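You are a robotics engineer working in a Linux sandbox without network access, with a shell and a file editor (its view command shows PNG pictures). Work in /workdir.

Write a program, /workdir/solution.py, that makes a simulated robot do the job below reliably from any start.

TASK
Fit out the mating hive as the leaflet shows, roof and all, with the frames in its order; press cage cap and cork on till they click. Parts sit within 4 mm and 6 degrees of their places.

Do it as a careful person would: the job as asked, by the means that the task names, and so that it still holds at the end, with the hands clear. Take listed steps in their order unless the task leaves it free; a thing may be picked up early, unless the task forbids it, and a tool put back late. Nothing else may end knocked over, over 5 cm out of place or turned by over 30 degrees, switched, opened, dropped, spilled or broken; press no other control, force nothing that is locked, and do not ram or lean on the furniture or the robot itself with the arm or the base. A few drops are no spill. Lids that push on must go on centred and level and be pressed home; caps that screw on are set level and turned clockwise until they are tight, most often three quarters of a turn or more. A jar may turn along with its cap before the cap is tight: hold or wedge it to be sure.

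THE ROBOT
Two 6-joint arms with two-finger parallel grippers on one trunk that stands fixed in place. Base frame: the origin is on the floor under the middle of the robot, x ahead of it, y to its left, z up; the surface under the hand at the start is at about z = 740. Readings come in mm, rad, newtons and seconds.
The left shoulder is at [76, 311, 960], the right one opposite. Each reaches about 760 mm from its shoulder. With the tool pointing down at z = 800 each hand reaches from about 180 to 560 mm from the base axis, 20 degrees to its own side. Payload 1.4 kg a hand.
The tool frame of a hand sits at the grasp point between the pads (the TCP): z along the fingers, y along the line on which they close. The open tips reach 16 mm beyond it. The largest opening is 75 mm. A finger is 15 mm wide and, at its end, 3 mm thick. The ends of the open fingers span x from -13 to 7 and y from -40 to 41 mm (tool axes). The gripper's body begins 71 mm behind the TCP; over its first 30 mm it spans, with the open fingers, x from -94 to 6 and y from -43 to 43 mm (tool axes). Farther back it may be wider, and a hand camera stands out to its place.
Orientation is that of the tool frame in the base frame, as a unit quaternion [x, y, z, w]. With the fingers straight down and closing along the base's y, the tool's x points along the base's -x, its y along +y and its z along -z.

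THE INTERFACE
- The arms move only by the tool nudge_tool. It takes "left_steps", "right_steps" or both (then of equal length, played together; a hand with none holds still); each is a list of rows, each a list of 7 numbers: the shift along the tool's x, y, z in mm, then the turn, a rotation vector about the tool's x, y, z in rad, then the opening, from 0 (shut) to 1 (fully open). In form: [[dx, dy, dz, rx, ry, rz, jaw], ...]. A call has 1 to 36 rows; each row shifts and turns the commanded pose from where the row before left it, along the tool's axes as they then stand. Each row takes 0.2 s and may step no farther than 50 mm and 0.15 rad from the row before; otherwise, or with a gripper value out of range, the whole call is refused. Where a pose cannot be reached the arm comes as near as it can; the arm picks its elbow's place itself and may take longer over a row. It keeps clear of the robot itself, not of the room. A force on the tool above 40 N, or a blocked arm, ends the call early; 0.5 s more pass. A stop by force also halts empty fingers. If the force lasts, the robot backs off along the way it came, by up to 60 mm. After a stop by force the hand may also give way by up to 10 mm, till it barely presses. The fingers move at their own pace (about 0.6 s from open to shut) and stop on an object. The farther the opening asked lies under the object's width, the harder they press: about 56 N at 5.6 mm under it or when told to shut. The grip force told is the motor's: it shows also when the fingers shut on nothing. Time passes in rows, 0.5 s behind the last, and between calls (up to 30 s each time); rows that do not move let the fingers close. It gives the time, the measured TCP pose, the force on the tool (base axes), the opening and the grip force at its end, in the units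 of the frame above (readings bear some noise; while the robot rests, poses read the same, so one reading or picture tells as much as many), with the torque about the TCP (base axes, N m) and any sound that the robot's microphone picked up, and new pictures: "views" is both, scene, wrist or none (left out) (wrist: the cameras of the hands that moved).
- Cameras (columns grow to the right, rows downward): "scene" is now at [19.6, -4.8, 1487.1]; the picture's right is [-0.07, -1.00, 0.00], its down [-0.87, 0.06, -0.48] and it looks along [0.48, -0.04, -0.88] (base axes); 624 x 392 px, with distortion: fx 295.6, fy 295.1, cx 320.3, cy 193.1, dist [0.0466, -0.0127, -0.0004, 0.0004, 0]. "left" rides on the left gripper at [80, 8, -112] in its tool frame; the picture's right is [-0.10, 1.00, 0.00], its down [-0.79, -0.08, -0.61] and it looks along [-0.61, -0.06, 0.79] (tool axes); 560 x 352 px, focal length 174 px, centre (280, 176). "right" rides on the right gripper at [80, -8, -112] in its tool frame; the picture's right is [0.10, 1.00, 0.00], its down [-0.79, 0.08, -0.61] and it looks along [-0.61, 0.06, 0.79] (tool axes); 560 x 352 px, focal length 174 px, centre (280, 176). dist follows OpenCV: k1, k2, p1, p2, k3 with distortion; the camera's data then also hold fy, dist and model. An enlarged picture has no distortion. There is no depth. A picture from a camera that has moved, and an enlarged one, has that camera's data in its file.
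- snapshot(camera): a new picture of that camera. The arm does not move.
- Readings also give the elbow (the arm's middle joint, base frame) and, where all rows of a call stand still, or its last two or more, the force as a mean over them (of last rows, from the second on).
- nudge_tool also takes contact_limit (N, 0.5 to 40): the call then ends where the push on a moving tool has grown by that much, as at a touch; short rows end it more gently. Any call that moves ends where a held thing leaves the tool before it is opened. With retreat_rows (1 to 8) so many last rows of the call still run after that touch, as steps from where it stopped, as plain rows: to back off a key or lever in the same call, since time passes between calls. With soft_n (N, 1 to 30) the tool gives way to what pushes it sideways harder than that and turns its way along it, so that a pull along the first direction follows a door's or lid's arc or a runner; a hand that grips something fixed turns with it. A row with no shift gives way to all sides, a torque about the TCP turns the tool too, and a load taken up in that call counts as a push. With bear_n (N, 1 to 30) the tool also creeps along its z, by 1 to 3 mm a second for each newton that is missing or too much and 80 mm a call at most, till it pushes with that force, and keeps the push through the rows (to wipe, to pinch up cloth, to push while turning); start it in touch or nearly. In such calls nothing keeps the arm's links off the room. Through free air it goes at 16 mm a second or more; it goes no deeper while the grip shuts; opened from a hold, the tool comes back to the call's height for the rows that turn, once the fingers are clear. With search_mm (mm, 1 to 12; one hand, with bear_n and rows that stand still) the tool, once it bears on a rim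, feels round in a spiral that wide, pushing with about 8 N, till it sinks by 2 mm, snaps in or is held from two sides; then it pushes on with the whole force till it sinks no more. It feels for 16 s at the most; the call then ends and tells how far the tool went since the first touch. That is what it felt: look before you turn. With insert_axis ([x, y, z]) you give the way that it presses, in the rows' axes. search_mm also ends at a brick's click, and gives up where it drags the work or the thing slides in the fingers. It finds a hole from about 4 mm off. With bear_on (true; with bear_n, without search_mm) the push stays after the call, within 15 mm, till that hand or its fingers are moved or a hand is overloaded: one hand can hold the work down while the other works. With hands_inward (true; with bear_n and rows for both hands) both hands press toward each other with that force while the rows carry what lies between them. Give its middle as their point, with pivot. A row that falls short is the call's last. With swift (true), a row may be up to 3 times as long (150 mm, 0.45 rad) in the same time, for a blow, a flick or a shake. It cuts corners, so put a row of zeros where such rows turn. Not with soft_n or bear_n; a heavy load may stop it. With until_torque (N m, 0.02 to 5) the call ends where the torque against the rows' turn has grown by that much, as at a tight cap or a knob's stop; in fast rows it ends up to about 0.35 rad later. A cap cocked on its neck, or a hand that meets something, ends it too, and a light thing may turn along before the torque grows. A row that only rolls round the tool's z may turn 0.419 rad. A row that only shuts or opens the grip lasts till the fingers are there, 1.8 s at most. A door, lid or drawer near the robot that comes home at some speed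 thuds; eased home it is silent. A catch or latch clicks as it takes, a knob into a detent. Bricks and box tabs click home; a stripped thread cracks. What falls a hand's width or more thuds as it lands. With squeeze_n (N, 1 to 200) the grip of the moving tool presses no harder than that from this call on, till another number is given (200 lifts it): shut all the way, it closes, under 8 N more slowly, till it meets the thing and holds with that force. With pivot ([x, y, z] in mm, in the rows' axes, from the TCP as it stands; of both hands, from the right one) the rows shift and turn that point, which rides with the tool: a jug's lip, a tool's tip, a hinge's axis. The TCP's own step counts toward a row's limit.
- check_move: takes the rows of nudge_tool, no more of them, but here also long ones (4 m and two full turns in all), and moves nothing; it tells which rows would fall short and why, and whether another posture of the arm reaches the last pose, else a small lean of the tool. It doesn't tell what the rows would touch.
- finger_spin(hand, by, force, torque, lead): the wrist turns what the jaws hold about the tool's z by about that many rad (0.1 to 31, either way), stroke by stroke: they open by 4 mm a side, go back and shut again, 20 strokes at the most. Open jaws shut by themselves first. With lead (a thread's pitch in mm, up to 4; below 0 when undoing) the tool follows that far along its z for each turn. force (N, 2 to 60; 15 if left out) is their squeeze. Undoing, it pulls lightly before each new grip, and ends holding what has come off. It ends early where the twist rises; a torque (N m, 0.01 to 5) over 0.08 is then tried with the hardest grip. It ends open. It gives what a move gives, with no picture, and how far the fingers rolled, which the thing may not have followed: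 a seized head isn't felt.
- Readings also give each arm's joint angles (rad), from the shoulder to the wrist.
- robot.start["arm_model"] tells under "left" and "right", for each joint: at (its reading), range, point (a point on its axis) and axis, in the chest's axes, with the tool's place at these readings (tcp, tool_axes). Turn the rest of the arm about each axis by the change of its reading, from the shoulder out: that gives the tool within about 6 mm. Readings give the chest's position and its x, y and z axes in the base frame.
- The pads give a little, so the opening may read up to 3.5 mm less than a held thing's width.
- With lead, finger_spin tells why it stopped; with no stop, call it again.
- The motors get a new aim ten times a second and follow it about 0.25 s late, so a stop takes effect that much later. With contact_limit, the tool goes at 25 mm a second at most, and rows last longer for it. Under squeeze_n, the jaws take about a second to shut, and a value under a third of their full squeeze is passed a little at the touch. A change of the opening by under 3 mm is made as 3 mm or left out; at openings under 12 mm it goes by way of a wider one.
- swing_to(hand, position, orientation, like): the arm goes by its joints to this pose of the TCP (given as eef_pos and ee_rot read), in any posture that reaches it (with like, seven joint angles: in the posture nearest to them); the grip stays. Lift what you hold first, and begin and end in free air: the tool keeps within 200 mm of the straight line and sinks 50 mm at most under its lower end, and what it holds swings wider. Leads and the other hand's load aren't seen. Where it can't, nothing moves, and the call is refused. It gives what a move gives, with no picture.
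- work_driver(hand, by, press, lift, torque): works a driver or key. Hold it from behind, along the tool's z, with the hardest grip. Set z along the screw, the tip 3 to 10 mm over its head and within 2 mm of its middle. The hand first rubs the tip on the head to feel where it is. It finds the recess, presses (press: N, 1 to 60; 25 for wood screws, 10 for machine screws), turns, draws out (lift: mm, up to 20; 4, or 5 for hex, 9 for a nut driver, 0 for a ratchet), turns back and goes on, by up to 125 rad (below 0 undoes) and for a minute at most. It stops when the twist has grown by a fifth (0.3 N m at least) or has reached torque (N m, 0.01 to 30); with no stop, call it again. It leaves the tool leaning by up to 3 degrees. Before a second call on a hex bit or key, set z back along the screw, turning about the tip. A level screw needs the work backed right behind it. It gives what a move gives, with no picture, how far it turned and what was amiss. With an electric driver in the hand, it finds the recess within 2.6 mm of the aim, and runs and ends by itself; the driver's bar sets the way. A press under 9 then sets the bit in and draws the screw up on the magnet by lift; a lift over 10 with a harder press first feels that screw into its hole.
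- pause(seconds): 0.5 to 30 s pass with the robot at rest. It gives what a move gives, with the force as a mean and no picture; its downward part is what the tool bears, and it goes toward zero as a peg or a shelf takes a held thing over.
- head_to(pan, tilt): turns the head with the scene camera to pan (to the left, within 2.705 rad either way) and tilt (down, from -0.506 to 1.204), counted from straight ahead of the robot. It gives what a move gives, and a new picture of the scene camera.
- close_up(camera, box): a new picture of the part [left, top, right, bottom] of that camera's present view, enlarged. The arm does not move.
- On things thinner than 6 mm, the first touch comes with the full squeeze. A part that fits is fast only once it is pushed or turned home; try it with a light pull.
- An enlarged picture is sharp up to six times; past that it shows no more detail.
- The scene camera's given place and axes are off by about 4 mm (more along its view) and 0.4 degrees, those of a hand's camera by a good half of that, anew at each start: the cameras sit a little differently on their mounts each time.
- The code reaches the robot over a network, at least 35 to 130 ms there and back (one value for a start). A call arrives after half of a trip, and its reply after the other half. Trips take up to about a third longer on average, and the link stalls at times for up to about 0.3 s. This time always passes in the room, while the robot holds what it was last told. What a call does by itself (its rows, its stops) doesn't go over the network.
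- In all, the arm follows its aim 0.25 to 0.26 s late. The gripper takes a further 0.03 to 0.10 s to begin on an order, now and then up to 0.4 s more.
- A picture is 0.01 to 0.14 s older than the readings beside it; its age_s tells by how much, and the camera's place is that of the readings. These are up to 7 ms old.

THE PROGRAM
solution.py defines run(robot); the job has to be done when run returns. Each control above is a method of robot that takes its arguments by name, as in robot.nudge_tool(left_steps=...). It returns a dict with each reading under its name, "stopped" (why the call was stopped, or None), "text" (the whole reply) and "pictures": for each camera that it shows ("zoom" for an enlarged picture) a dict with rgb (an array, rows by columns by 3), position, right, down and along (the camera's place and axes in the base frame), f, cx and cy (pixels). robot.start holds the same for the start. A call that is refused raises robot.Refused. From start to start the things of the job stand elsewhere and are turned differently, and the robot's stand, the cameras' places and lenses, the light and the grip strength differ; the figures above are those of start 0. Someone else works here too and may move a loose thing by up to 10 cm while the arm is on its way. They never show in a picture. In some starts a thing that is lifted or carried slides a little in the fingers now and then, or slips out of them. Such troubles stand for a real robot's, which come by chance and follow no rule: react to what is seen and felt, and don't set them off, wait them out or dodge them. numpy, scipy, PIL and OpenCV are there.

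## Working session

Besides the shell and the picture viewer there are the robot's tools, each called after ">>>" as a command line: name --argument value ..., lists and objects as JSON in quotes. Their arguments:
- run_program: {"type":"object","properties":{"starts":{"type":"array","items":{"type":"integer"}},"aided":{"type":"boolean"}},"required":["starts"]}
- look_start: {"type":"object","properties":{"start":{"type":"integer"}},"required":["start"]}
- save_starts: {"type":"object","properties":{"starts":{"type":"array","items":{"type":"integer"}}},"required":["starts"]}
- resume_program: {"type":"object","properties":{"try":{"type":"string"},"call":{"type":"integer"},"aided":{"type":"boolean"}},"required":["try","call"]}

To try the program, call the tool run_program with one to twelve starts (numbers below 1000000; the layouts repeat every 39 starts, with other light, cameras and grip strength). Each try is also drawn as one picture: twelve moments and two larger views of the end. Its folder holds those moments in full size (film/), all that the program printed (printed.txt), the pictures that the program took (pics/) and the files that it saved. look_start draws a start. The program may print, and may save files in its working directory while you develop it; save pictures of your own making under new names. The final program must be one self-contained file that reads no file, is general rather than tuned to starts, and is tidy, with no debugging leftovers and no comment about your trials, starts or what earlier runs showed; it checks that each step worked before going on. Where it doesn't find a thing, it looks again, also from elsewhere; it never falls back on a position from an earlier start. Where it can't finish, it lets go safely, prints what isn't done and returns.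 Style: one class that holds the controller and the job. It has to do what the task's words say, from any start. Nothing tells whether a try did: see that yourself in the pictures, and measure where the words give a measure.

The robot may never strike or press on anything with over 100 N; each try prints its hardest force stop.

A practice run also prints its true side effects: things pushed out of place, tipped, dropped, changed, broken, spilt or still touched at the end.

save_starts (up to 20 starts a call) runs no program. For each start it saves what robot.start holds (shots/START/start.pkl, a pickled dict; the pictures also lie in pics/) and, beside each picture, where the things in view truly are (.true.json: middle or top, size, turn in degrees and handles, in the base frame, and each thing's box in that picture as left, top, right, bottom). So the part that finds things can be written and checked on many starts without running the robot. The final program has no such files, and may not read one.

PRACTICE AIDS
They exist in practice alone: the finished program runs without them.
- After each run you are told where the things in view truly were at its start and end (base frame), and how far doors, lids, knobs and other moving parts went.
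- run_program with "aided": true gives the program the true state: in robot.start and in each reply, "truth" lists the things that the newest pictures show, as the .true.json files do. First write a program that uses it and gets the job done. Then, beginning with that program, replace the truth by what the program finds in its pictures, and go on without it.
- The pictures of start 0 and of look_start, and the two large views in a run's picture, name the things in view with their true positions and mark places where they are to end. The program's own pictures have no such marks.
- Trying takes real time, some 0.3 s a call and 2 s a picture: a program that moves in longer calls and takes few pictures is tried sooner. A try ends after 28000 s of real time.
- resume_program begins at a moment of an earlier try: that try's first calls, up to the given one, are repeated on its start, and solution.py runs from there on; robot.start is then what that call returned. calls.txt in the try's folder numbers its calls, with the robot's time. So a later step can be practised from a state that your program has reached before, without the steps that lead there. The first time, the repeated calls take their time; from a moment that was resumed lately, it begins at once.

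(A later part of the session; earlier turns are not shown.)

```bash
cd /workdir; wc -l src/*.py; cat build.py; ls runs | tail -5; ls dev tools
```

```text
    95 src/10_geometry.py
    91 src/20_arm.py
   188 src/30_shapes.py
    58 src/35_steps.py
   255 src/40_fit.py
   315 src/50_find.py
   317 src/60_plan.py
   256 src/62_slide.py
   149 src/68_control.py
   172 src/70_robot.py
   167 src/72_look.py
   117 src/73_survey.py
   136 src/75_handle.py
    38 src/77_slide.py
   174 src/78_job.py
    65 src/79_run.py
  2593 total
import glob,sys
text=''.join(open(f).read() for f in sorted(glob.glob('/workdir/src/*.py')))
open('/workdir/dev/hive.py','w').write(text)
if len(sys.argv)>1:
    open('/workdir/solution.py','w').write(text+''.join('\n\n'+open('/workdir/dev/'+a+'.py').read() for a in sys.argv[1:] if a!='clean'))
027_start7
028_start2
028_start20
028_start29
028_start9
dev:
__pycache__
exp1.py
exp2.py
exp3.py
exp4.py
exp5.py
exp_ctl.py
exp_probe.py
full.py
grounds.pkl
headfit.pkl
hive.py
hooks.py
kin.py
layouts.pkl
layouts2.pkl
parts.py
src_v1
src_v2
src_v3
src_v4
src_v5
surv.py
vis.py
wristfit.pkl

tools:
a.py
all.sh
arm_ov.py
b1.py
bundle.py
cl.py
data.py
dbg.py
diag.py
ed.py
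ev.sh
fr.py
fr2.py
fr3.py
fr4.py
g1.py
g2.py
g3.py
g4.py
g5.py
jl.py
lg.sh
lk.py
looks.py
meas.py
mock.py
mont.py
p1.py
p2.py
p3.py
pr.py
prof.py
rp.py
s1.py
shv.py
st.py
stiff.py
sum.py
sum2.py
t1.py
t10.py
t2.py
t3.py
t4.py
t5.py
t6.py
t7.py
t8.py
t9.py
tab.py
tab2.py
top.py
v1.py
```

```bash
cd /workdir; cat src/10_geometry.py src/20_arm.py src/30_shapes.py
```

```text
"""Fits out a mating hive with two arms.

Every part is known by its shape. The cameras find the shapes, a planner picks grasps and paths
that keep clear of them, and each step is checked in pictures before the next one begins.
Lengths are in mm, angles in rad, poses are 4x4 matrices (often stacked).
"""
from functools import cache, partial
from itertools import product
from types import SimpleNamespace as Record

import cv2
import numpy as np
from scipy.linalg import expm
from scipy.sparse import csr_matrix
from scipy.sparse.csgraph import dijkstra
from scipy.spatial import ConvexHull
from scipy.spatial.transform import Rotation

X, Y, Z = np.eye(3)
DEG = np.pi / 180
TABLE = 740.0


# ---------------------------------------------------------------- poses

def pose(place=(0, 0, 0), turn=(0, 0, 0)):
    """Pose from a position and a rotation vector."""
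    place, turn = np.broadcast_arrays(np.asarray(place, float), np.asarray(turn, float))
    out = np.zeros(place.shape[:-1] + (4, 4))
    out[..., :3, :3] = Rotation.from_rotvec(turn.reshape(-1, 3).copy()).as_matrix().reshape(place.shape + (3,))
    out[..., :3, 3] = place
    out[..., 3, 3] = 1
    return out


def spin(axis, angle):
    return pose(turn=np.multiply.outer(angle, axis))


def frame_of(place, y_axis, z_axis):
    """Pose from its position and two of its axes."""
    z_axis = unit(z_axis)
    x_axis = unit(np.cross(y_axis, z_axis))
    out = pose(place)
    out[:3, :3] = np.c_[x_axis, np.cross(z_axis, x_axis), z_axis]
    return out


def unit(vector):
    return vector / (np.linalg.norm(vector, axis=-1, keepdims=True) + 1e-12)


def inverse(at):
    return np.linalg.inv(at)


def carry(at, points):
    """Points given in a frame, as seen from outside it."""
    return np.asarray(points) @ np.swapaxes(at[..., :3, :3], -1, -2) + (
        at[..., None, :3, 3] if np.ndim(points) > 1 else at[..., :3, 3])


def turn_of(at):
    return Rotation.from_matrix(at[..., :3, :3]).as_rotvec()


def heading(at):
    return np.arctan2(at[..., 1, 0], at[..., 0, 0])


def wrap(angle):
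    return (angle + np.pi) % (2 * np.pi) - np.pi


def between(start, end, share):
    """Poses part of the way from one pose to another."""
    share = np.asarray(share)[..., None]
    out = start @ pose(turn=share * turn_of(inverse(start) @ end))
    out[..., :3, 3] = start[:3, 3] + share * (end[:3, 3] - start[:3, 3])
    return out


def freedoms(at, spreads):
    """Twists (base axes, as columns) for shifts along and turns about a frame's axes, each of its spread."""
    axes = at[:3, :3]
    twists = np.block([[axes, np.cross(at[:3, 3], axes.T).T], [np.zeros((3, 3)), axes]]) * spreads
    return twists[:, np.asarray(spreads) > 0]


def motion(twist):
    rate = np.zeros((4, 4))
    rate[:3, :3], rate[:3, 3] = np.cross(twist[3:], np.eye(3)).T, twist[:3]
    return expm(rate)


# ---------------------------------------------------------------- the arms

SIDE = {"left": 1, "right": -1}
OTHER = {"left": "right", "right": "left"}
UPPER_ARM, FOREARM, WRIST_LINK, ELBOW_CRANK = 264.0, 252.25, 74.0, 0.24
WRIST_TO_TCP = np.array([44, 0, 166.3])
JOINT_LOW = np.array([-2.5, -1.536, 0.035, -1.536, -1.536, -2.059])
JOINT_HIGH = np.array([2.5, 2.059, 3.054, 1.536, 1.536, 2.059])
FULL_OPENING = 75.0


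def shoulder(hand):
    return np.array([60, 300 * SIDE[hand], 960.0])


def arm_points(hand, q):
    """Shoulder, elbow and the two wrist joints for joint angles (yaw, shoulder, elbow, pitch, lean, roll)."""
    upper = np.pi / 2 - q[..., 1]
    slopes = np.stack([0 * upper, upper, upper + ELBOW_CRANK - q[..., 2], upper - q[..., 2] - q[..., 3]], -1)
    lengths = np.array([20, UPPER_ARM, FOREARM, WRIST_LINK])
    out, up = np.cumsum(lengths * np.cos(slopes), -1), np.cumsum(lengths * np.sin(slopes), -1)
    return shoulder(hand) + np.stack([out * np.cos(q[..., :1]), out * np.sin(q[..., :1]), up], -1)


def forward(hand, q):
    """Tool pose for joint angles."""
    at = (spin(Z, q[..., 0]) @ spin(Y, q[..., 1] + q[..., 2] + q[..., 3] - np.pi) @ spin(X, q[..., 4])
          @ spin(Y, np.pi) @ spin(Z, q[..., 5]))
    at[..., :3, 3] = arm_points(hand, q)[..., 3, :] + at[..., :3, :3] @ WRIST_TO_TCP
    return at


def solve(hand, at):
    """Joint angles for a tool pose, and the room (rad) they leave to the nearest limit; below 0 if out of reach."""
    axes = at[..., :3, :3]
    wrist = at[..., :3, 3] - axes @ WRIST_TO_TCP - shoulder(hand)
    yaw = np.arctan2(wrist[..., 1], wrist[..., 0])
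    cos, sin = np.cos(yaw)[..., None], np.sin(yaw)[..., None]
    ahead, aside = cos * axes[..., 0, :] + sin * axes[..., 1, :], cos * axes[..., 1, :] - sin * axes[..., 0, :]
    slope = np.arctan2(axes[..., 2, 2], ahead[..., 2])
    out = np.hypot(wrist[..., 0], wrist[..., 1]) - 20 - WRIST_LINK * np.cos(slope)
    up = wrist[..., 2] - WRIST_LINK * np.sin(slope)
    stretch = (out ** 2 + up ** 2 - UPPER_ARM ** 2 - FOREARM ** 2) / (2 * UPPER_ARM * FOREARM)
    bend = np.arccos(stretch.clip(-1, 1))
    upper = np.arctan2(up, out) + np.arctan2(FOREARM * np.sin(bend), UPPER_ARM + FOREARM * np.cos(bend))
    q = np.stack([yaw, np.pi / 2 - upper, bend + ELBOW_CRANK, wrap(upper - bend - ELBOW_CRANK - slope),
                  np.arcsin(aside[..., 2].clip(-1, 1)), np.arctan2(aside[..., 0], aside[..., 1])], -1)
    return q, np.minimum(np.minimum(q - JOINT_LOW, JOINT_HIGH - q).min(-1), 1.2 * (1 - stretch))


def joint_twists(hand, q):
    """The twist (base axes, as columns) that each joint gives the tool."""
    at, (base, elbow, pitch, wrist) = forward(hand, q), arm_points(hand, q)
    aside = np.array([-np.sin(q[0]), np.cos(q[0]), 0])
    axes = np.array([Z, aside, aside, aside, np.cross(aside, unit(pitch - wrist)), at[:3, 2]])
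    return np.c_[np.cross([shoulder(hand), base, elbow, pitch, wrist, wrist], axes), axes].T


FINGER = [(x, z, radius) for z, radius, xs in (
    (14.5, 1.5, (4.5, 0, -4.5)), (7, 2, (4, -4, -13)), (-1, 2.7, (3.5, -5, -14, -22)), (-10, 4.2, (2, -9, -20, -30)),
    (-21, 6.8, (0, -13, -26, -39)), (-33, 9.5, (-3, -20, -37, -54)), (-48, 12, (-5, -24, -44, -64, -84))) for x in xs]
HAND = np.array([(x, side * radius, z, radius) for x, z, radius in FINGER for side in (1, -1)]
                + [(x, y, -69, 14) for x in (-6, -31, -57, -82) for y in (-30, 0, 30)]
                + [(-44, 0, z, 32) for z in (-100, -135, -166)] + [(x, 0, -117, 9) for x in (0, 20, 40, 60)]
                + [(-82, 0, -92, 16), (81, 8, -116, 18)], float)
PARTING = np.outer(np.r_[[0.5, -0.5] * len(FINGER), np.zeros(len(HAND) - 2 * len(FINGER))], [0, 1, 0, 0])


def hand_balls(hand, opening):
    """Balls (x, y, z, radius; tool axes) that fill the fingers, the gripper's body and its camera."""
    return (HAND + np.multiply.outer(opening, PARTING)) * [1, SIDE[hand], 1, 1]


def arm_balls(hand, q):
    """Balls (base frame) that fill the links from the shoulder to the wrist, and the motor that stands out there."""
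    points = arm_points(hand, q)
    aside = np.stack([-np.sin(q[..., 0]), np.cos(q[..., 0]), 0 * q[..., 0]], -1)
    motor = points[..., 3, :] + 68 * np.cross(aside, unit(points[..., 2, :] - points[..., 3, :]))
    points = np.concatenate([points, motor[..., None, :]], -2)
    along = [(0, 0.3, 42), (0, 0.55, 42), (0, 0.8, 42), (0, 1, 48), (1, 0.2, 45), (1, 0.4, 42), (1, 0.6, 40),
             (1, 0.8, 38), (1, 1, 42), (2, 0.6, 38), (3, 0.5, 36), (3, 1, 38)]
    link, share, radius = (np.array(column) for column in zip(*along))
    middle = points[..., link, :] + share[:, None] * (points[..., link + 1, :] - points[..., link, :])
    return np.concatenate([middle, np.broadcast_to(radius[:, None], middle.shape[:-1] + (1,))], -1)


def carry_balls(at, balls):
    middle = carry(at, balls[..., :3])
    return np.concatenate([middle, np.broadcast_to(balls[..., 3:], middle.shape[:-1] + (1,))], -1)


# ---------------------------------------------------------------- shapes of the things
# A shape is a list of convex pieces. Its origin lies in the middle of its foot.

# Lightness and two hues of a face that looks up, counted from the table's; then how much each varies.
COLOURS = {
    "table": (0, 0, 0, 0.22, 0.035, 0.04), "yellow": (0.45, -0.18, 0.13, 0.33, 0.05, 0.09),
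    "wood": (0.45, -0.09, -0.05, 0.22, 0.035, 0.045), "ply": (0.46, -0.14, -0.1, 0.22, 0.035, 0.04),
    "oak": (0.22, -0.03, 0.01, 0.25, 0.04, 0.05), "dark": (-0.45, 0.01, -0.1, 0.3, 0.07, 0.08),
    "comb": (-0.5, 0, 0.15, 0.4, 0.1, 0.12), "green": (0, -0.8, -0.25, 0.4, 0.2, 0.07),
    "white": (0.7, -0.28, -0.29, 0.33, 0.04, 0.05), "red": (-0.1, 0.63, -0.01, 0.22, 0.22, 0.11),
    "cork": (0.43, -0.08, -0.04, 0.17, 0.035, 0.045), "steel": (0.33, -0.21, -0.22, 0.42, 0.09, 0.11),
    "zinc": (0.32, -0.32, -0.33, 0.25, 0.04, 0.05), "paper": (0.7, -0.26, -0.26, 0.3, 0.04, 0.05),
    "lemon": (0.5, -0.16, 0.35, 0.16, 0.05, 0.12), "orange": (0.17, 0.42, 0.29, 0.16, 0.13, 0.13),
    "brown": (-0.38, 0.03, -0.05, 0.22, 0.05, 0.06), "black": (-1.0, -0.05, -0.1, 0.55, 0.15, 0.15)}
SIDE_SHADE = np.array([-0.45, 0.07, 0.09])
PAINT = {name: number for number, name in enumerate(COLOURS)}


def piece(corners, colour):
    corners = np.array(corners, float)
    equations = ConvexHull(corners).equations
    planes = equations[np.unique(equations.round(4) + 0.0, axis=0, return_index=True)[1]]
    touches = np.abs(corners @ planes[:, :3].T + planes[:, 3]) < 0.01
    edges = [(corners[i], corners[j], *planes[touches[i] & touches[j], :3][:2])
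             for i in range(len(corners)) for j in range(i) if (touches[i] & touches[j]).sum() > 1]
    low, high = corners.min(0), corners.max(0)
    return Record(corners=corners, planes=planes, edges=np.array(edges), paint=PAINT[colour],
                  middle=(low + high) / 2, half=(high - low) / 2, round=len(corners) > 16)


def block(xs, ys, zs, colour):
    return [piece(list(product(*[(-v, v) if np.isscalar(v) else v for v in (xs, ys)], zs)), colour)]


def pair(xs, ys, zs, colour, axis):
    """A block and its mirror image across an axis."""
    first = block(xs, ys, zs, colour)
    return first + [piece(first[0].corners * (1 - 2 * axis), colour)]


def drum(rings, colour):
    angles = np.arange(20) * 18 * DEG
    return [piece([(r * np.cos(a), r * np.sin(a), z) for z, r in rings for a in angles], colour)]


def sheet(xs, ys, zs, hole_xs, hole_ys, colour):
    """A board with a square hole."""
    return (block((xs[0], hole_xs[0]), ys, zs, colour) + block((hole_xs[1], xs[1]), ys, zs, colour)
            + block(hole_xs, (ys[0], hole_ys[0]), zs, colour) + block(hole_xs, (hole_ys[1], ys[1]), zs, colour))


def comb_frame(label):
    return (block(9.5, 73, (84, 94), "wood") + block(9.5, 53, (0, 8), "wood") + block(7, 53, (8, 84), "comb")
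            + pair(9.5, (53, 59), (0, 84), "wood", Y) + block(9, 34.5, (94, 94.1), label))


def shape(pieces):
    corners = np.concatenate([p.corners for p in pieces])
    low, high = corners.min(0), corners.max(0)
    return Record(pieces=pieces, edges=np.concatenate([p.edges for p in pieces]),
                  hull=corners[ConvexHull(corners).vertices], middle=(low + high) / 2, half=(high - low) / 2,
                  middles=np.array([p.middle for p in pieces]), halves=np.array([p.half for p in pieces]),
                  round=np.array([p.round for p in pieces]))


TEETH = [(x - 5.5, x + 5.5) for x in -97.7 + 35.1 * np.arange(5)] + [(101, 104.6)]
CAGE_SLOT, CORK_HOLE, PLY = (-27.5, -38.4), (75.0, 38.6), 6.0

SHAPES = {name: shape(pieces) for name, pieces in {
    "box": (block(119, 80, (16, 28), "yellow") + block(46, 80, (0, 6), "oak")
            + pair((46, 119), 80, (0, 16), "yellow", X) + pair((104.6, 119), 80, (28, 135), "yellow", X)
            + pair(104.6, (74.5, 80), (121, 135), "yellow", Y) + block(104.6, (65.5, 80), (28, 121), "yellow")
            + block(104.6, (-80, -65.5), (39, 121), "yellow") + pair((30, 104.6), (-80, -65.5), (28, 39), "yellow", X)
            + pair((34, 48), (-89, -86.5), (19, 62.5), "oak", X) + pair((41.4, 48), (-86.5, -80), (19, 62.5), "oak", X)
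            + [tooth for xs in TEETH for tooth in pair(xs, (65.8, 74.5), (121, 129), "steel", Y)]),
    "guard": (block(40, (-4, 0), (0, 56), "steel") + block(6, (-26, -4), (38, 56), "steel")
              + [piece([(x + 4.2 * np.cos(a), y, 8 + 4.2 * np.sin(a)) for a in np.arange(0.5, 8) * np.pi / 4
                        for y in (-4.1, 0.1)], "black") for x in range(-24, 25, 12)]),
    "landing board": block(45, 39.5, (0, 9), "wood") + block(7, (-37, -23), (9, 26), "wood"),
    "foundation frame": comb_frame("lemon"),
    "brood frame": comb_frame("brown"),
    "honey frame": comb_frame("orange"),
    "feeder": (pair((19.5, 23), 58, (0, 94), "green", X) + pair(19.5, (54.5, 58), (0, 94), "green", Y)
               + pair(23, (58, 73), (84, 94), "green", Y) + block(19.5, 54.5, (0, 3), "green")),
    "float": block(17, 52, (0, 7.5), "oak") + drum([(7.5, 5.7), (84, 5.7)], "wood"),
    "crown board": (pair(119, (72.5, 80), (PLY, 30), "wood", Y) + pair((111.5, 119), 72.5, (PLY, 30), "wood", X)
                    + block(111.5, 5.5, (PLY, 28), "wood")
                    + sheet((-119, 119), (-80, 0), (0, PLY), CAGE_SLOT[0] + np.array([-6.5, 6.5]),
                            CAGE_SLOT[1] + np.array([-17.8, 17.8]), "ply")
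                    + sheet((-119, 119), (0, 80), (0, PLY), CORK_HOLE[0] + np.array([-12.5, 12.5]),
                            CORK_HOLE[1] + np.array([-12.5, 12.5]), "ply")),
    "cage": block(6, 17, (0, 56), "white") + block(9, 20, (56, 65), "white") + drum([(65, 5.7), (73, 5.7)], "white"),
    "cap": drum([(0, 9.5), (12, 9.5)], "red"),
    "cork": drum([(0, 12), (8, 12)], "cork") + drum([(8, 17.9), (22, 17.9), (24, 16.6)], "cork"),
    "roof": (block(129, 90, (0, 42), "yellow") + block(129.5, 90.5, (42, 45), "zinc")
             + block(59, 8.5, (45, 66), "wood")),
    "rack": (block(125, 74, (0, 6), "dark") + pair(125, (63, 74), (84, 94), "dark", Y)
             + pair((115, 125), (63, 74), (6, 84), "dark", X) + pair((115, 125), (-74, -63), (6, 84), "dark", X)),
    "parts block": block(50, 45, (0, 24), "dark"),
    "leaflet": block(210, 1, (0, 297), "paper"),
    "apron": block(60, (-200, -80), (0, 100), "table"),
    "hand": (block((-95, 15), 48, (-110, -50), "dark") + block((-40, 10), 30, (-50, 16), "dark")
             + block((0, 105), 28, (-140, -95), "dark") + block((-90, 0), 45, (-280, -110), "dark")),
    "heap": block(90, 90, (0, 95), "dark"),
    "robot": (block((-200, 196), 416, (872, 888), "dark") + pair((-20, 140), (220, 380), (888, 1000), "dark", Y)
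              + block((-80, 70), 70, (888, 1600), "dark")),
}.items()}
FRAMES = ("foundation frame", "honey frame", "brood frame")
SHAPES |= {kind + " top": shape([part for part in SHAPES[kind].pieces if part.middle[2] > 84]) for kind in FRAMES}

SYMMETRY = {"box": 1, "guard": 1, "landing board": 1, "crown board": 1, "leaflet": 1, "cap": 24, "cork": 24}


def likenesses(kind):
    """The turns about its own upright axis that leave a thing as it was."""
    count = SYMMETRY.get(kind, 2)
    return spin(Z, np.arange(count) * 2 * np.pi / count)


def nearest(kind, at, other):
    """Of the poses in which a thing looks the same, the one that is turned most like another pose."""
    alike = at @ likenesses(kind)
    return alike[np.linalg.norm(turn_of(alike @ inverse(other)), axis=1).argmin()]


def full_turn(kind, at):
    """The least turn about the upright that leaves a thing in a pose as it was."""
    return 2 * np.pi / (len(likenesses(kind)) if abs(at[2, 2]) > 0.99 else 1)


def resting(kind, up):
    """A thing on the table with one of its own directions pointing up."""
    at = pose(turn=unit(np.cross(up, Z) + 1e-6 * X) * np.arccos(np.clip(up[2], -1, 1)))
    at[:3, 3] = -carry(at, SHAPES[kind].middle) * [1, 1, 0]
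    at[2, 3] = TABLE - carry(at, SHAPES[kind].hull)[:, 2].min()
    return at


def unlike(kind, ups, angle):
    """A thing on the table in those of some attitudes that differ from each other by an angle or more."""
    kept = []
    for up in ups:
        if all((carry(likenesses(kind), up) @ other).max() < np.cos(angle) for other in kept):
            kept.append(up)
    return [resting(kind, up) for up in kept]


@cache
def rests_of(kind):
    """The ways in which a thing lies firmly on the table; it usually stands, and is set down, in the first."""
    form, lean = SHAPES[kind], {"guard": 60, "leaflet": -26.8}.get(kind, 0) * DEG
    masses = form.halves.prod(1)
    rocking = carry(spin(Z, np.arange(8) * 45 * DEG) @ spin(X, 13 * DEG), Z)

    def height(ups):
        return ((masses @ form.middles / masses.sum() - form.hull) @ ups.T).max(0)

    ups = sorted(-ConvexHull(form.hull).equations[:, :3], key=height)
    firm = [up for up in ups if height(rocking @ resting(kind, up)[:3, :3]).min() > height(up)]
    return unlike(kind, [carry(spin(X, -lean), Z), *firm], 15 * DEG)


def leanings(kind):
    """Attitudes all round, for a thing that lies propped on others."""
    return unlike(kind, unit(np.random.default_rng(0).normal(size=(600, 3))), 22 * DEG)


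def lies_firmly(thing):
    ups = carry(likenesses(thing.kind), thing.at[2, :3])
    return max((ups @ rest[2, :3]).max() for rest in rests_of(thing.kind)) > np.cos(1.5 * DEG)


def body(kind, at, name=None):
    return Record(kind=kind, name=name or kind, shape=SHAPES[kind], at=at, base=None)


def is_small(thing):
    return np.linalg.norm(thing.shape.half) < 75


def middle_of(thing):
    return carry(thing.at, thing.shape.middle)


def corners_of(thing):
    return carry(thing.at, thing.shape.hull)
```

```bash
cd /workdir; cat src/35_steps.py src/40_fit.py
```

```text
# ---------------------------------------------------------------- the leaflet's steps

def step(name, base, place, way, gates, push=4, kind=None, sag=0, lag=5.5, play=4.5, guide=None):
    """A part and its seat on a base.

    way lists offsets from the seat, from where the part is let go outward. At a gate, given by its number
    on the way, a point of the part is about to enter something: the base, or first a guide. An offset may also
    hold a turn (degrees) about that point. push (N) brings the part home. A part that stays behind its aim by
    more than lag has caught on something. It may seem to sit beside its seat by play, which is small for
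    the parts that nothing holds in place.
    """
    rows, point = np.array([np.r_[row, np.zeros(6 - len(row))] for row in way]), gates[min(gates)]
    mouth = rows[min(gates), :3]
    return Record(name=name, kind=kind or name, base=base, seat=pose(place, sag * DEG * X), gates=gates, push=push,
                  way=pose(place + rows[:, :3] + point, rows[:, 3:] * DEG) @ pose(-point), lag=lag, play=play,
                  guide=guide, outward=np.sign(mouth) * (np.abs(mouth) == np.abs(mouth).max()), depth=np.abs(mouth).max())


def upward(*heights):
    return np.outer(heights, Z)


def frame_step(name, x, **options):
    return step(name, "box", (x, 0, 37), upward(0, 18, 103, 116), {1: 84 * Z, 2: 0 * Z}, **options)


CLICKING_PUSH = 31
STEPS = [
    # Their slots are tight, so these two go in by one corner, which finds the slot's walls before they are squared.
    step("landing board", "box", (0, -80.5, 6.4),
         [(0, 0, 0), (0.5, -30, 0.7), (2.5, -37, 1.5, 0, 0, 4), (-2.5, -37.5, 5.5, -12, 0, 4), (-2.5, -37.5, -3, -12, 0, 4),
          (-2.5, -48, -3, -12, 0, 4), (-2.5, -58, 0, -6, 0, 2), (0, -60, 24)], {5: 39.5 * Y + 9 * Z}, 5, sag=1.2, play=2.6),
    # The fingers that pick the guard up leave it leaning in the mouth of its guides; its handle takes it home.
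    step("guard", "box", (0, -81, 26),
         [(0, 1.7, 27, 14, 0, 0), (0.5, 1.7, 30.5, 14, 0, 0), (3, 1.7, 35, 14, 9, 0), (-3.5, 1.7, 35.5, 14, 9, 0),
          (-3.5, 1.7, 48, 14, 9, 0), (-5, -10, 55, 14, 6, 0), (-5, -28, 63, 14, 3, 0)], {4: 0 * Z}, 10, lag=7.5),
    frame_step("foundation frame", -80.2),
    frame_step("brood frame", -45.8),
    frame_step("second brood frame", -9.3, kind="brood frame"),
    frame_step("honey frame", 25.1),
    frame_step("feeder", 75, play=3),
    step("float", "feeder", (0, 0, 3.5), upward(9, 98, 112), {1: 0 * Z}, 0),
    step("crown board", "box", (0, 0, 135), upward(0, 6, 25), {1: 0 * Z}, 0, play=2.4),
    step("cage", "crown board", (*CAGE_SLOT, PLY - 56), upward(8, 63, 96), {1: 0 * Z}),
    step("cork", "crown board", (*CORK_HOLE, PLY - 8), upward(0, 15, 48), {1: 0 * Z}, CLICKING_PUSH, lag=6.3),
    step("cap", "cage", (0, 0, 65), upward(0, 15, 40), {1: 0 * Z}, CLICKING_PUSH, lag=6.3),
    step("roof", "box", (0, 0, 127), upward(0, 15, 45, 60), {1: 0 * Z, 2: 0 * Z}, guide="crown board")]
SEATS = {part.name: part.seat for part in STEPS}
RECHECKS = {"float": STEPS[2:7], "cap": STEPS[8:9], "roof": STEPS[:2]}  # what is looked over again after a step


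def off_seat(kind, at, seat):
    """How a part lies off its seat, in the seat's axes: the shift of its middle, and its turn."""
    turns, middle = turn_of(inverse(seat @ likenesses(kind)) @ at), SHAPES[kind].middle
    best = np.linalg.norm(turns, axis=1).argmin()
    return carry(inverse(seat) @ at, middle) - middle, turns[best] * [1, 1, len(turns) < 3]


# ---------------------------------------------------------------- fitting shapes to pictures

TONES = np.array([[0.33, 0.45, 0.22], [1.0, -1.0, 0.0], [0.25, 0.35, -0.6]])  # from the logs of red, green, blue
WELL_BORNE = 0.42
SWELLING = 0.3
TABLE_TONE = np.array([4.55, 0.32, 0.34])
PAINT_TONES, PAINT_SPREADS = np.split(np.array(list(COLOURS.values())), 2, axis=1)


def tones(colours):
    return np.log(colours.clip(0) + 8) @ TONES.T


def tone_of(paint, normal):
    return PAINT_TONES[paint] + (1 - normal[..., 2:].clip(0)) * SIDE_SHADE


def camera_pose(picture):
    return frame_of(picture["position"], np.array(picture["down"]), np.array(picture["along"]))


def view_of(picture, at, blind=()):
    """A picture from a camera pose; blind lists the balls that hide parts of it."""
    blind = np.reshape(blind, (-1, 4))
    return Record(at=at, f=picture["f"], centre=np.array([picture["cx"], picture["cy"]]) - 0.5,
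                  size=np.array(picture["rgb"].shape[1::-1]), table=TABLE_TONE,
                  blind=blind[np.linalg.norm(blind[:, :3] - at[:3, 3], axis=1) > 65],
                  image=cv2.GaussianBlur(picture["rgb"].astype(np.float32), (0, 0), 0.7))


def balance(view, usual):
    """The table's tone in a view: the commonest one near the usual one."""
    spots = np.array(list(product(np.arange(260, 860, 12), np.arange(-560, 560, 12), [TABLE])))
    seen = tones(sample(view.image, project(view, spots[in_sight(view, spots)])[0]))
    tone = usual
    for _ in range(8):
        weights = np.exp(-0.5 * (((seen - tone) / [0.25, 0.035, 0.035]) ** 2).sum(1))
        tone = (weights @ seen + 40 * usual) / (weights.sum() + 40)
    return tone


def project(view, points):
    """Pixels and depths of points."""
    local = carry(inverse(view.at), points)
    return view.centre + view.f * local[..., :2] / local[..., 2:].clip(1), local[..., 2]


def rays_of(view, pixels):
    return unit(np.c_[(pixels - view.centre) / view.f, np.ones(len(pixels))]) @ view.at[:3, :3].T


def sample(image, pixels):
    flat = pixels.reshape(-1, 2).astype(np.float32)
    rows = np.pad(flat, ((0, 1024 - len(flat) % 1024), (0, 0))).reshape(-1, 1024, 2)
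    values = cv2.remap(image, rows, None, cv2.INTER_LINEAR, borderMode=cv2.BORDER_REPLICATE)
    return values.reshape(-1, *image.shape[2:])[:len(flat)].reshape(pixels.shape[:-1] + image.shape[2:])


def cast(eye, rays, bodies):
    """What unit rays from an eye meet first: distance, number of the body (-1 for none), paint and normal."""
    count = len(rays)
    far, who, paint, normal = np.full(count, 1e5), np.full(count, -1), np.zeros(count, int), np.tile(Z, (count, 1))
    for number, thing in enumerate(bodies):
        origin, local = carry(inverse(thing.at), eye), rays @ thing.at[:3, :3]
        offsets = thing.shape.middles - origin
        beyond = (offsets ** 2).sum(1) - (thing.shape.halves ** 2).sum(1)
        close = (offsets @ local.T > np.sqrt(beyond.clip(0))[:, None]) | (beyond < 0)[:, None]
        for index in np.flatnonzero(close.any(1)):
            part, which = thing.shape.pieces[index], np.flatnonzero(close[index])
            slope = local[which] @ part.planes[:, :3].T + 1e-12
            cuts = -(part.planes[:, :3] @ origin + part.planes[:, 3]) / slope
            entries = np.where(slope < 0, cuts, -1e9)
            entry = entries.max(1)
            hit = (entry > 1) & (entry < np.minimum(np.where(slope < 0, 1e9, cuts).min(1), far[which]))
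            which = which[hit]
            far[which], who[which], paint[which] = entry[hit], number, part.paint
            normal[which] = part.planes[entries[hit].argmax(1), :3] @ thing.at[:3, :3].T
    return far, who, paint, normal


def in_sight(view, points, border=4):
    """Whether points lie in the picture and behind none of its blind balls."""
    pixels, depth = project(view, points)
    offsets, middles = points - view.at[:3, 3], view.blind[:, :3] - view.at[:3, 3]
    along = unit(offsets) @ middles.T
    hidden = (((middles ** 2).sum(1) - along ** 2 < view.blind[:, 3] ** 2) & (along > 0)
              & (along < np.linalg.norm(offsets, axis=-1, keepdims=True) + view.blind[:, 3]))
    return (depth > 25) & ((pixels > border) & (pixels < view.size - border)).all(-1) & ~hidden.any(-1)


def outline(view, bodies, wanted, points_each=220):
    """Points on those edges of the wanted bodies that should show, with what lies to both sides of each."""
    eye, points, tangents, owners = view.at[:3, 3], [], [], []
    for number, thing in enumerate(bodies):
        if not any(thing is other for other in wanted):
            continue
        edges = thing.shape.edges
        facing = np.einsum("ek,efk->ef", carry(inverse(thing.at), eye) - edges[:, 0], edges[:, 2:]) > 0
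        sharp = (edges[:, 2] * edges[:, 3]).sum(1) < 0.7
        ends = carry(thing.at, edges[(facing.sum(1) == 1) | (facing.all(1) & sharp), :2])
        lengths = np.linalg.norm(np.diff(project(view, ends)[0], axis=1)[:, 0], axis=1).clip(0, 900)
        step = np.clip(lengths.sum() / points_each / 2, 2.5, 14)
        marks, bounds = np.arange(step / 2, lengths.sum(), step), np.cumsum(lengths)
        edge = np.searchsorted(bounds, marks)
        tangent = ends[edge, 1] - ends[edge, 0]
        points.append(ends[edge, 1] - tangent * ((bounds[edge] - marks) / lengths[edge])[:, None])
        tangents.append(tangent)
        owners.append(np.full(len(edge), number))
    keep = in_sight(view, np.concatenate(points))
    points, tangents, owners = (np.concatenate(rows)[keep] for rows in (points, tangents, owners))
    across = unit(np.cross(points - eye, tangents))
    rays = unit(np.r_[points - 0.06 * across, points + 0.06 * across] - eye)
    far, who, paint, normal = (v.reshape(2, len(points), *v.shape[1:]) for v in cast(eye, rays, bodies))
    keep = ((np.abs(far.min(0) - np.linalg.norm(points - eye, axis=1)) < 1) & (who == owners).any(0)
            & (((normal[0] * normal[1]).sum(1) < 0.85) | (paint[0] != paint[1]) | (np.abs(far[0] - far[1]) > 2)))
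    points, across = points[keep], across[keep]
    pixels, depth = project(view, points)
    flat = across @ view.at[:3, :2]
    push = across * (view.f / depth / np.linalg.norm(flat, axis=1))[:, None]
    return Record(points=points, tangents=unit(tangents[keep]), owner=owners[keep], pixels=pixels, across=unit(flat),
                  scale=view.f / depth, slopes=np.c_[push, np.cross(points, push)], paint=paint[:, keep],
                  normal=normal[:, keep], outward=np.diff(1.0 * (who != owners), axis=0)[0, keep])


def edge_weight(marks, before, after, strength):
    """How much a step in tone looks like the edge that the outline expects there."""
    wanted, spreads = tone_of(marks.paint, marks.normal)[:, :, None], PAINT_SPREADS[marks.paint][:, :, None]
    step, seen = wanted[1] - wanted[0], (after - before) * [1, 3, 3]
    misfit = np.log1p((((np.array([before, after]) - wanted) / (spreads + 0.15 * np.abs(step))) ** 2).mean(-1)).sum(0)
    step = step * [1, 3, 3]
    alike = (seen * step).sum(-1) / (np.linalg.norm(seen, axis=-1) + 0.03) / (np.linalg.norm(step, axis=-1) + 0.15)
    return 1 / (1 + np.exp(4.1 - 8 * strength / (strength + 0.1) + 0.8 * misfit - 1.3 * alike))


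def crossings(view, marks, reach):
    """For each outline point the likeliest edges across it within reach: offsets (px) and weights."""
    offsets = np.arange(-reach - 4, reach + 5)
    line = marks.pixels[:, None] + offsets[:, None] * marks.across[:, None]
    aside = marks.across[:, None, ::-1] * [-1.5, 1.5]
    colour = sum(sample(view.image, line + k * aside) for k in (-1, 0, 1)) / 3
    rise = (colour[:, 2:] - colour[:, :-2]) / (cv2.blur(colour, (5, 1))[:, 1:-1] + 8)
    strength = np.linalg.norm(rise @ TONES.T * [1, 1.5, 1.5], axis=2)
    left, middle, right = strength[:, 2:-4], strength[:, 3:-3], strength[:, 4:-2]
    tone = tones(colour) - view.table
    weight = edge_weight(marks, tone[:, 2:-6], tone[:, 6:-2], middle) * ((middle >= left) & (middle > right))
    best = np.argsort(-weight, axis=1)[:, :3 + reach // 10]
    places = offsets[4:-4] + (0.5 * (left - right) / np.minimum(left - 2 * middle + right, -1e-6)).clip(-1, 1)
    return np.take_along_axis(places, best, 1), np.take_along_axis(weight, best, 1)


def agree(slopes, places, weights, blur, worth, start, guesses):
    """Refines guesses for the unknowns till the outline lies on edges; gives the best and its covariance."""
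    def pull(values, width):
        return weights * np.exp(-0.5 * ((places - (values @ slopes.T)[..., None]) / width[:, None]) ** 2)

    def merit(values, width):
        return np.log(0.1 + pull(values, width).sum(-1)) @ worth - 0.5 * ((start + values) ** 2).sum(-1)

    spread = np.sqrt(np.mean(((guesses - guesses[0]) @ slopes.T) ** 2))
    wide = np.clip(spread / 4, 2, 7)
    values = guesses[np.argsort(-merit(guesses, np.hypot(blur, wide)))[:12]]
    values[-1] = guesses[0]
    for extra in wide * np.array([1, 0.85, 0.7, 0.55, 0.4, 0.3, 0.2, 0.1, 0, 0, 0]):
        width = np.hypot(blur, extra)
        pulls = pull(values, width)
        share = worth / width ** 2 / (0.1 + pulls.sum(-1))
        stiffness = (slopes.T * (share * pulls.sum(-1))[:, None]) @ slopes + np.eye(len(start))
        values = np.linalg.solve(stiffness, (share * (pulls * places).sum(-1) @ slopes - start)[..., None])[..., 0]
    best = merit(values, blur).argmax()
    return values[best], np.linalg.inv(stiffness[best]), pull(values[best], 1.5 * blur).max(-1)


def fit(views, bodies, wanted, play, stages=(0, 1, 2)):
    """Moves bodies and cameras till the wanted bodies' outlines lie on the edges in the views.

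    play lists what may move together, and by which twists (one standard deviation each); later stages search
    more narrowly. Each body may also look a little fatter or thinner than its shape. Gives the amounts of the
    twists, their covariance, and for each wanted body's name how well it is borne out (0 to 1) and by how many points.
    """
    numbers = [number for number, thing in enumerate(bodies) if any(thing is other for other in wanted)]
    count = sum(twists.shape[1] for _, twists in play) + len(numbers)
    movers, column = {}, 0
    for members, twists in play:
        for member in members:
            moves = movers.setdefault(id(member), (member, member.at, np.zeros((6, count))))[2]
            moves[:, column:column + twists.shape[1]] = twists
        column += twists.shape[1]

    def moves_of(member):
        return movers[id(member)][2] if id(member) in movers else np.zeros((6, count))

    body_moves = np.array([moves_of(thing) for thing in bodies])
    amounts, covariance, dice = np.zeros(count), np.eye(count), np.random.default_rng(0)
    owners = support = np.zeros(0)
    for stage in stages if wanted else ():
        rows = []
        for view in views:
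            marks = outline(view, bodies, wanted, 220 if stage else 110)
            if len(marks.points):
                slopes = np.einsum("nt,ntk->nk", marks.slopes, body_moves[marks.owner] - moves_of(view))
                slopes[:, column:] = (SWELLING * marks.outward * marks.scale)[:, None] * np.equal.outer(marks.owner, numbers)
                spread = np.percentile(np.linalg.norm(slopes, axis=1), 90)
                rows.append((view, marks, slopes, np.clip(2.2 * spread / 4 ** stage, 6, 70)))
        if not rows:
            break
        reach = int(max(row[3] for row in rows))
        places, weights = (np.concatenate(column) for column in zip(*[crossings(v, m, reach) for v, m, _, _ in rows]))
        slopes, owners = np.concatenate([row[2] for row in rows]), np.concatenate([row[1].owner for row in rows])
        places -= slopes[:, column:] @ amounts[column:, None]
        blur = np.hypot(0.7, 0.4 * np.concatenate([row[1].scale for row in rows]))
        guesses = dice.normal(size=((700, 60, 12)[stage], count)) / 4 ** stage
        guesses[0] = 0
        step, covariance, support = agree(slopes.astype(np.float32), places.astype(np.float32), weights, blur,
                                          np.full(len(blur), 0.25), amounts, guesses.astype(np.float32))
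        amounts = amounts + step
        for member, start, moves in movers.values():
            member.at = motion(moves @ amounts) @ start
    borne = {bodies[n].name: (support[owners == n].sum() / max((owners == n).sum(), 1), int((owners == n).sum())) for n in numbers}
    return Record(amounts=amounts, covariance=covariance, borne=borne)


def support(result, *things):
    """How well a fit bears some things out, or all of them."""
    shares, counts = np.reshape([result.borne[thing.name] for thing in things] or list(result.borne.values()), (-1, 2)).T
    return shares @ counts / (counts.sum() + 8)


def around(at, reach):
    return at[:3, 3] + reach * np.r_[np.eye(3), -np.eye(3)]


def box_around(view, points, least, most):
    """The part of a view to enlarge, within limits, so that it shows some points."""
    pixels = project(view, points)[0].clip(0, view.size)
    half = view.size / 2 * np.clip((1.15 * np.ptp(pixels, axis=0) / view.size).max(), 1 / most, 1 / least)
    middle = ((pixels.min(0) + pixels.max(0)) / 2).clip(half, view.size - half)
    return np.r_[middle - half, middle + half].round().astype(int).tolist()


def stitch(pictures):
    """One picture from enlarged parts of the same view."""
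    f = np.mean([p["f"] for p in pictures])
    low = np.min([-f / p["f"] * np.array([p["cx"], p["cy"]]) for p in pictures], axis=0)
    high = np.max([f / p["f"] * (np.array(p["rgb"].shape[1::-1]) - [p["cx"], p["cy"]]) for p in pictures], axis=0)
    size = tuple(int(v) for v in high - low)
    total, weights = np.zeros((*size[::-1], 3), np.float32), np.full((*size[::-1], 1), 1e-9, np.float32)
    for p in pictures:
        k = f / p["f"]
        warp = np.array([[k, 0, k * (0.5 - p["cx"]) - low[0] - 0.5], [0, k, k * (0.5 - p["cy"]) - low[1] - 0.5]])
        weight = cv2.warpAffine(np.ones(p["rgb"].shape[:2], np.float32), warp, size, borderValue=1e-6)[..., None]
        total += weight * cv2.warpAffine(p["rgb"], warp, size, flags=cv2.INTER_CUBIC, borderMode=cv2.BORDER_REPLICATE)
        weights += weight
    return {**pictures[0], "rgb": total / weights, "f": f, "cx": -low[0], "cy": -low[1]}
```

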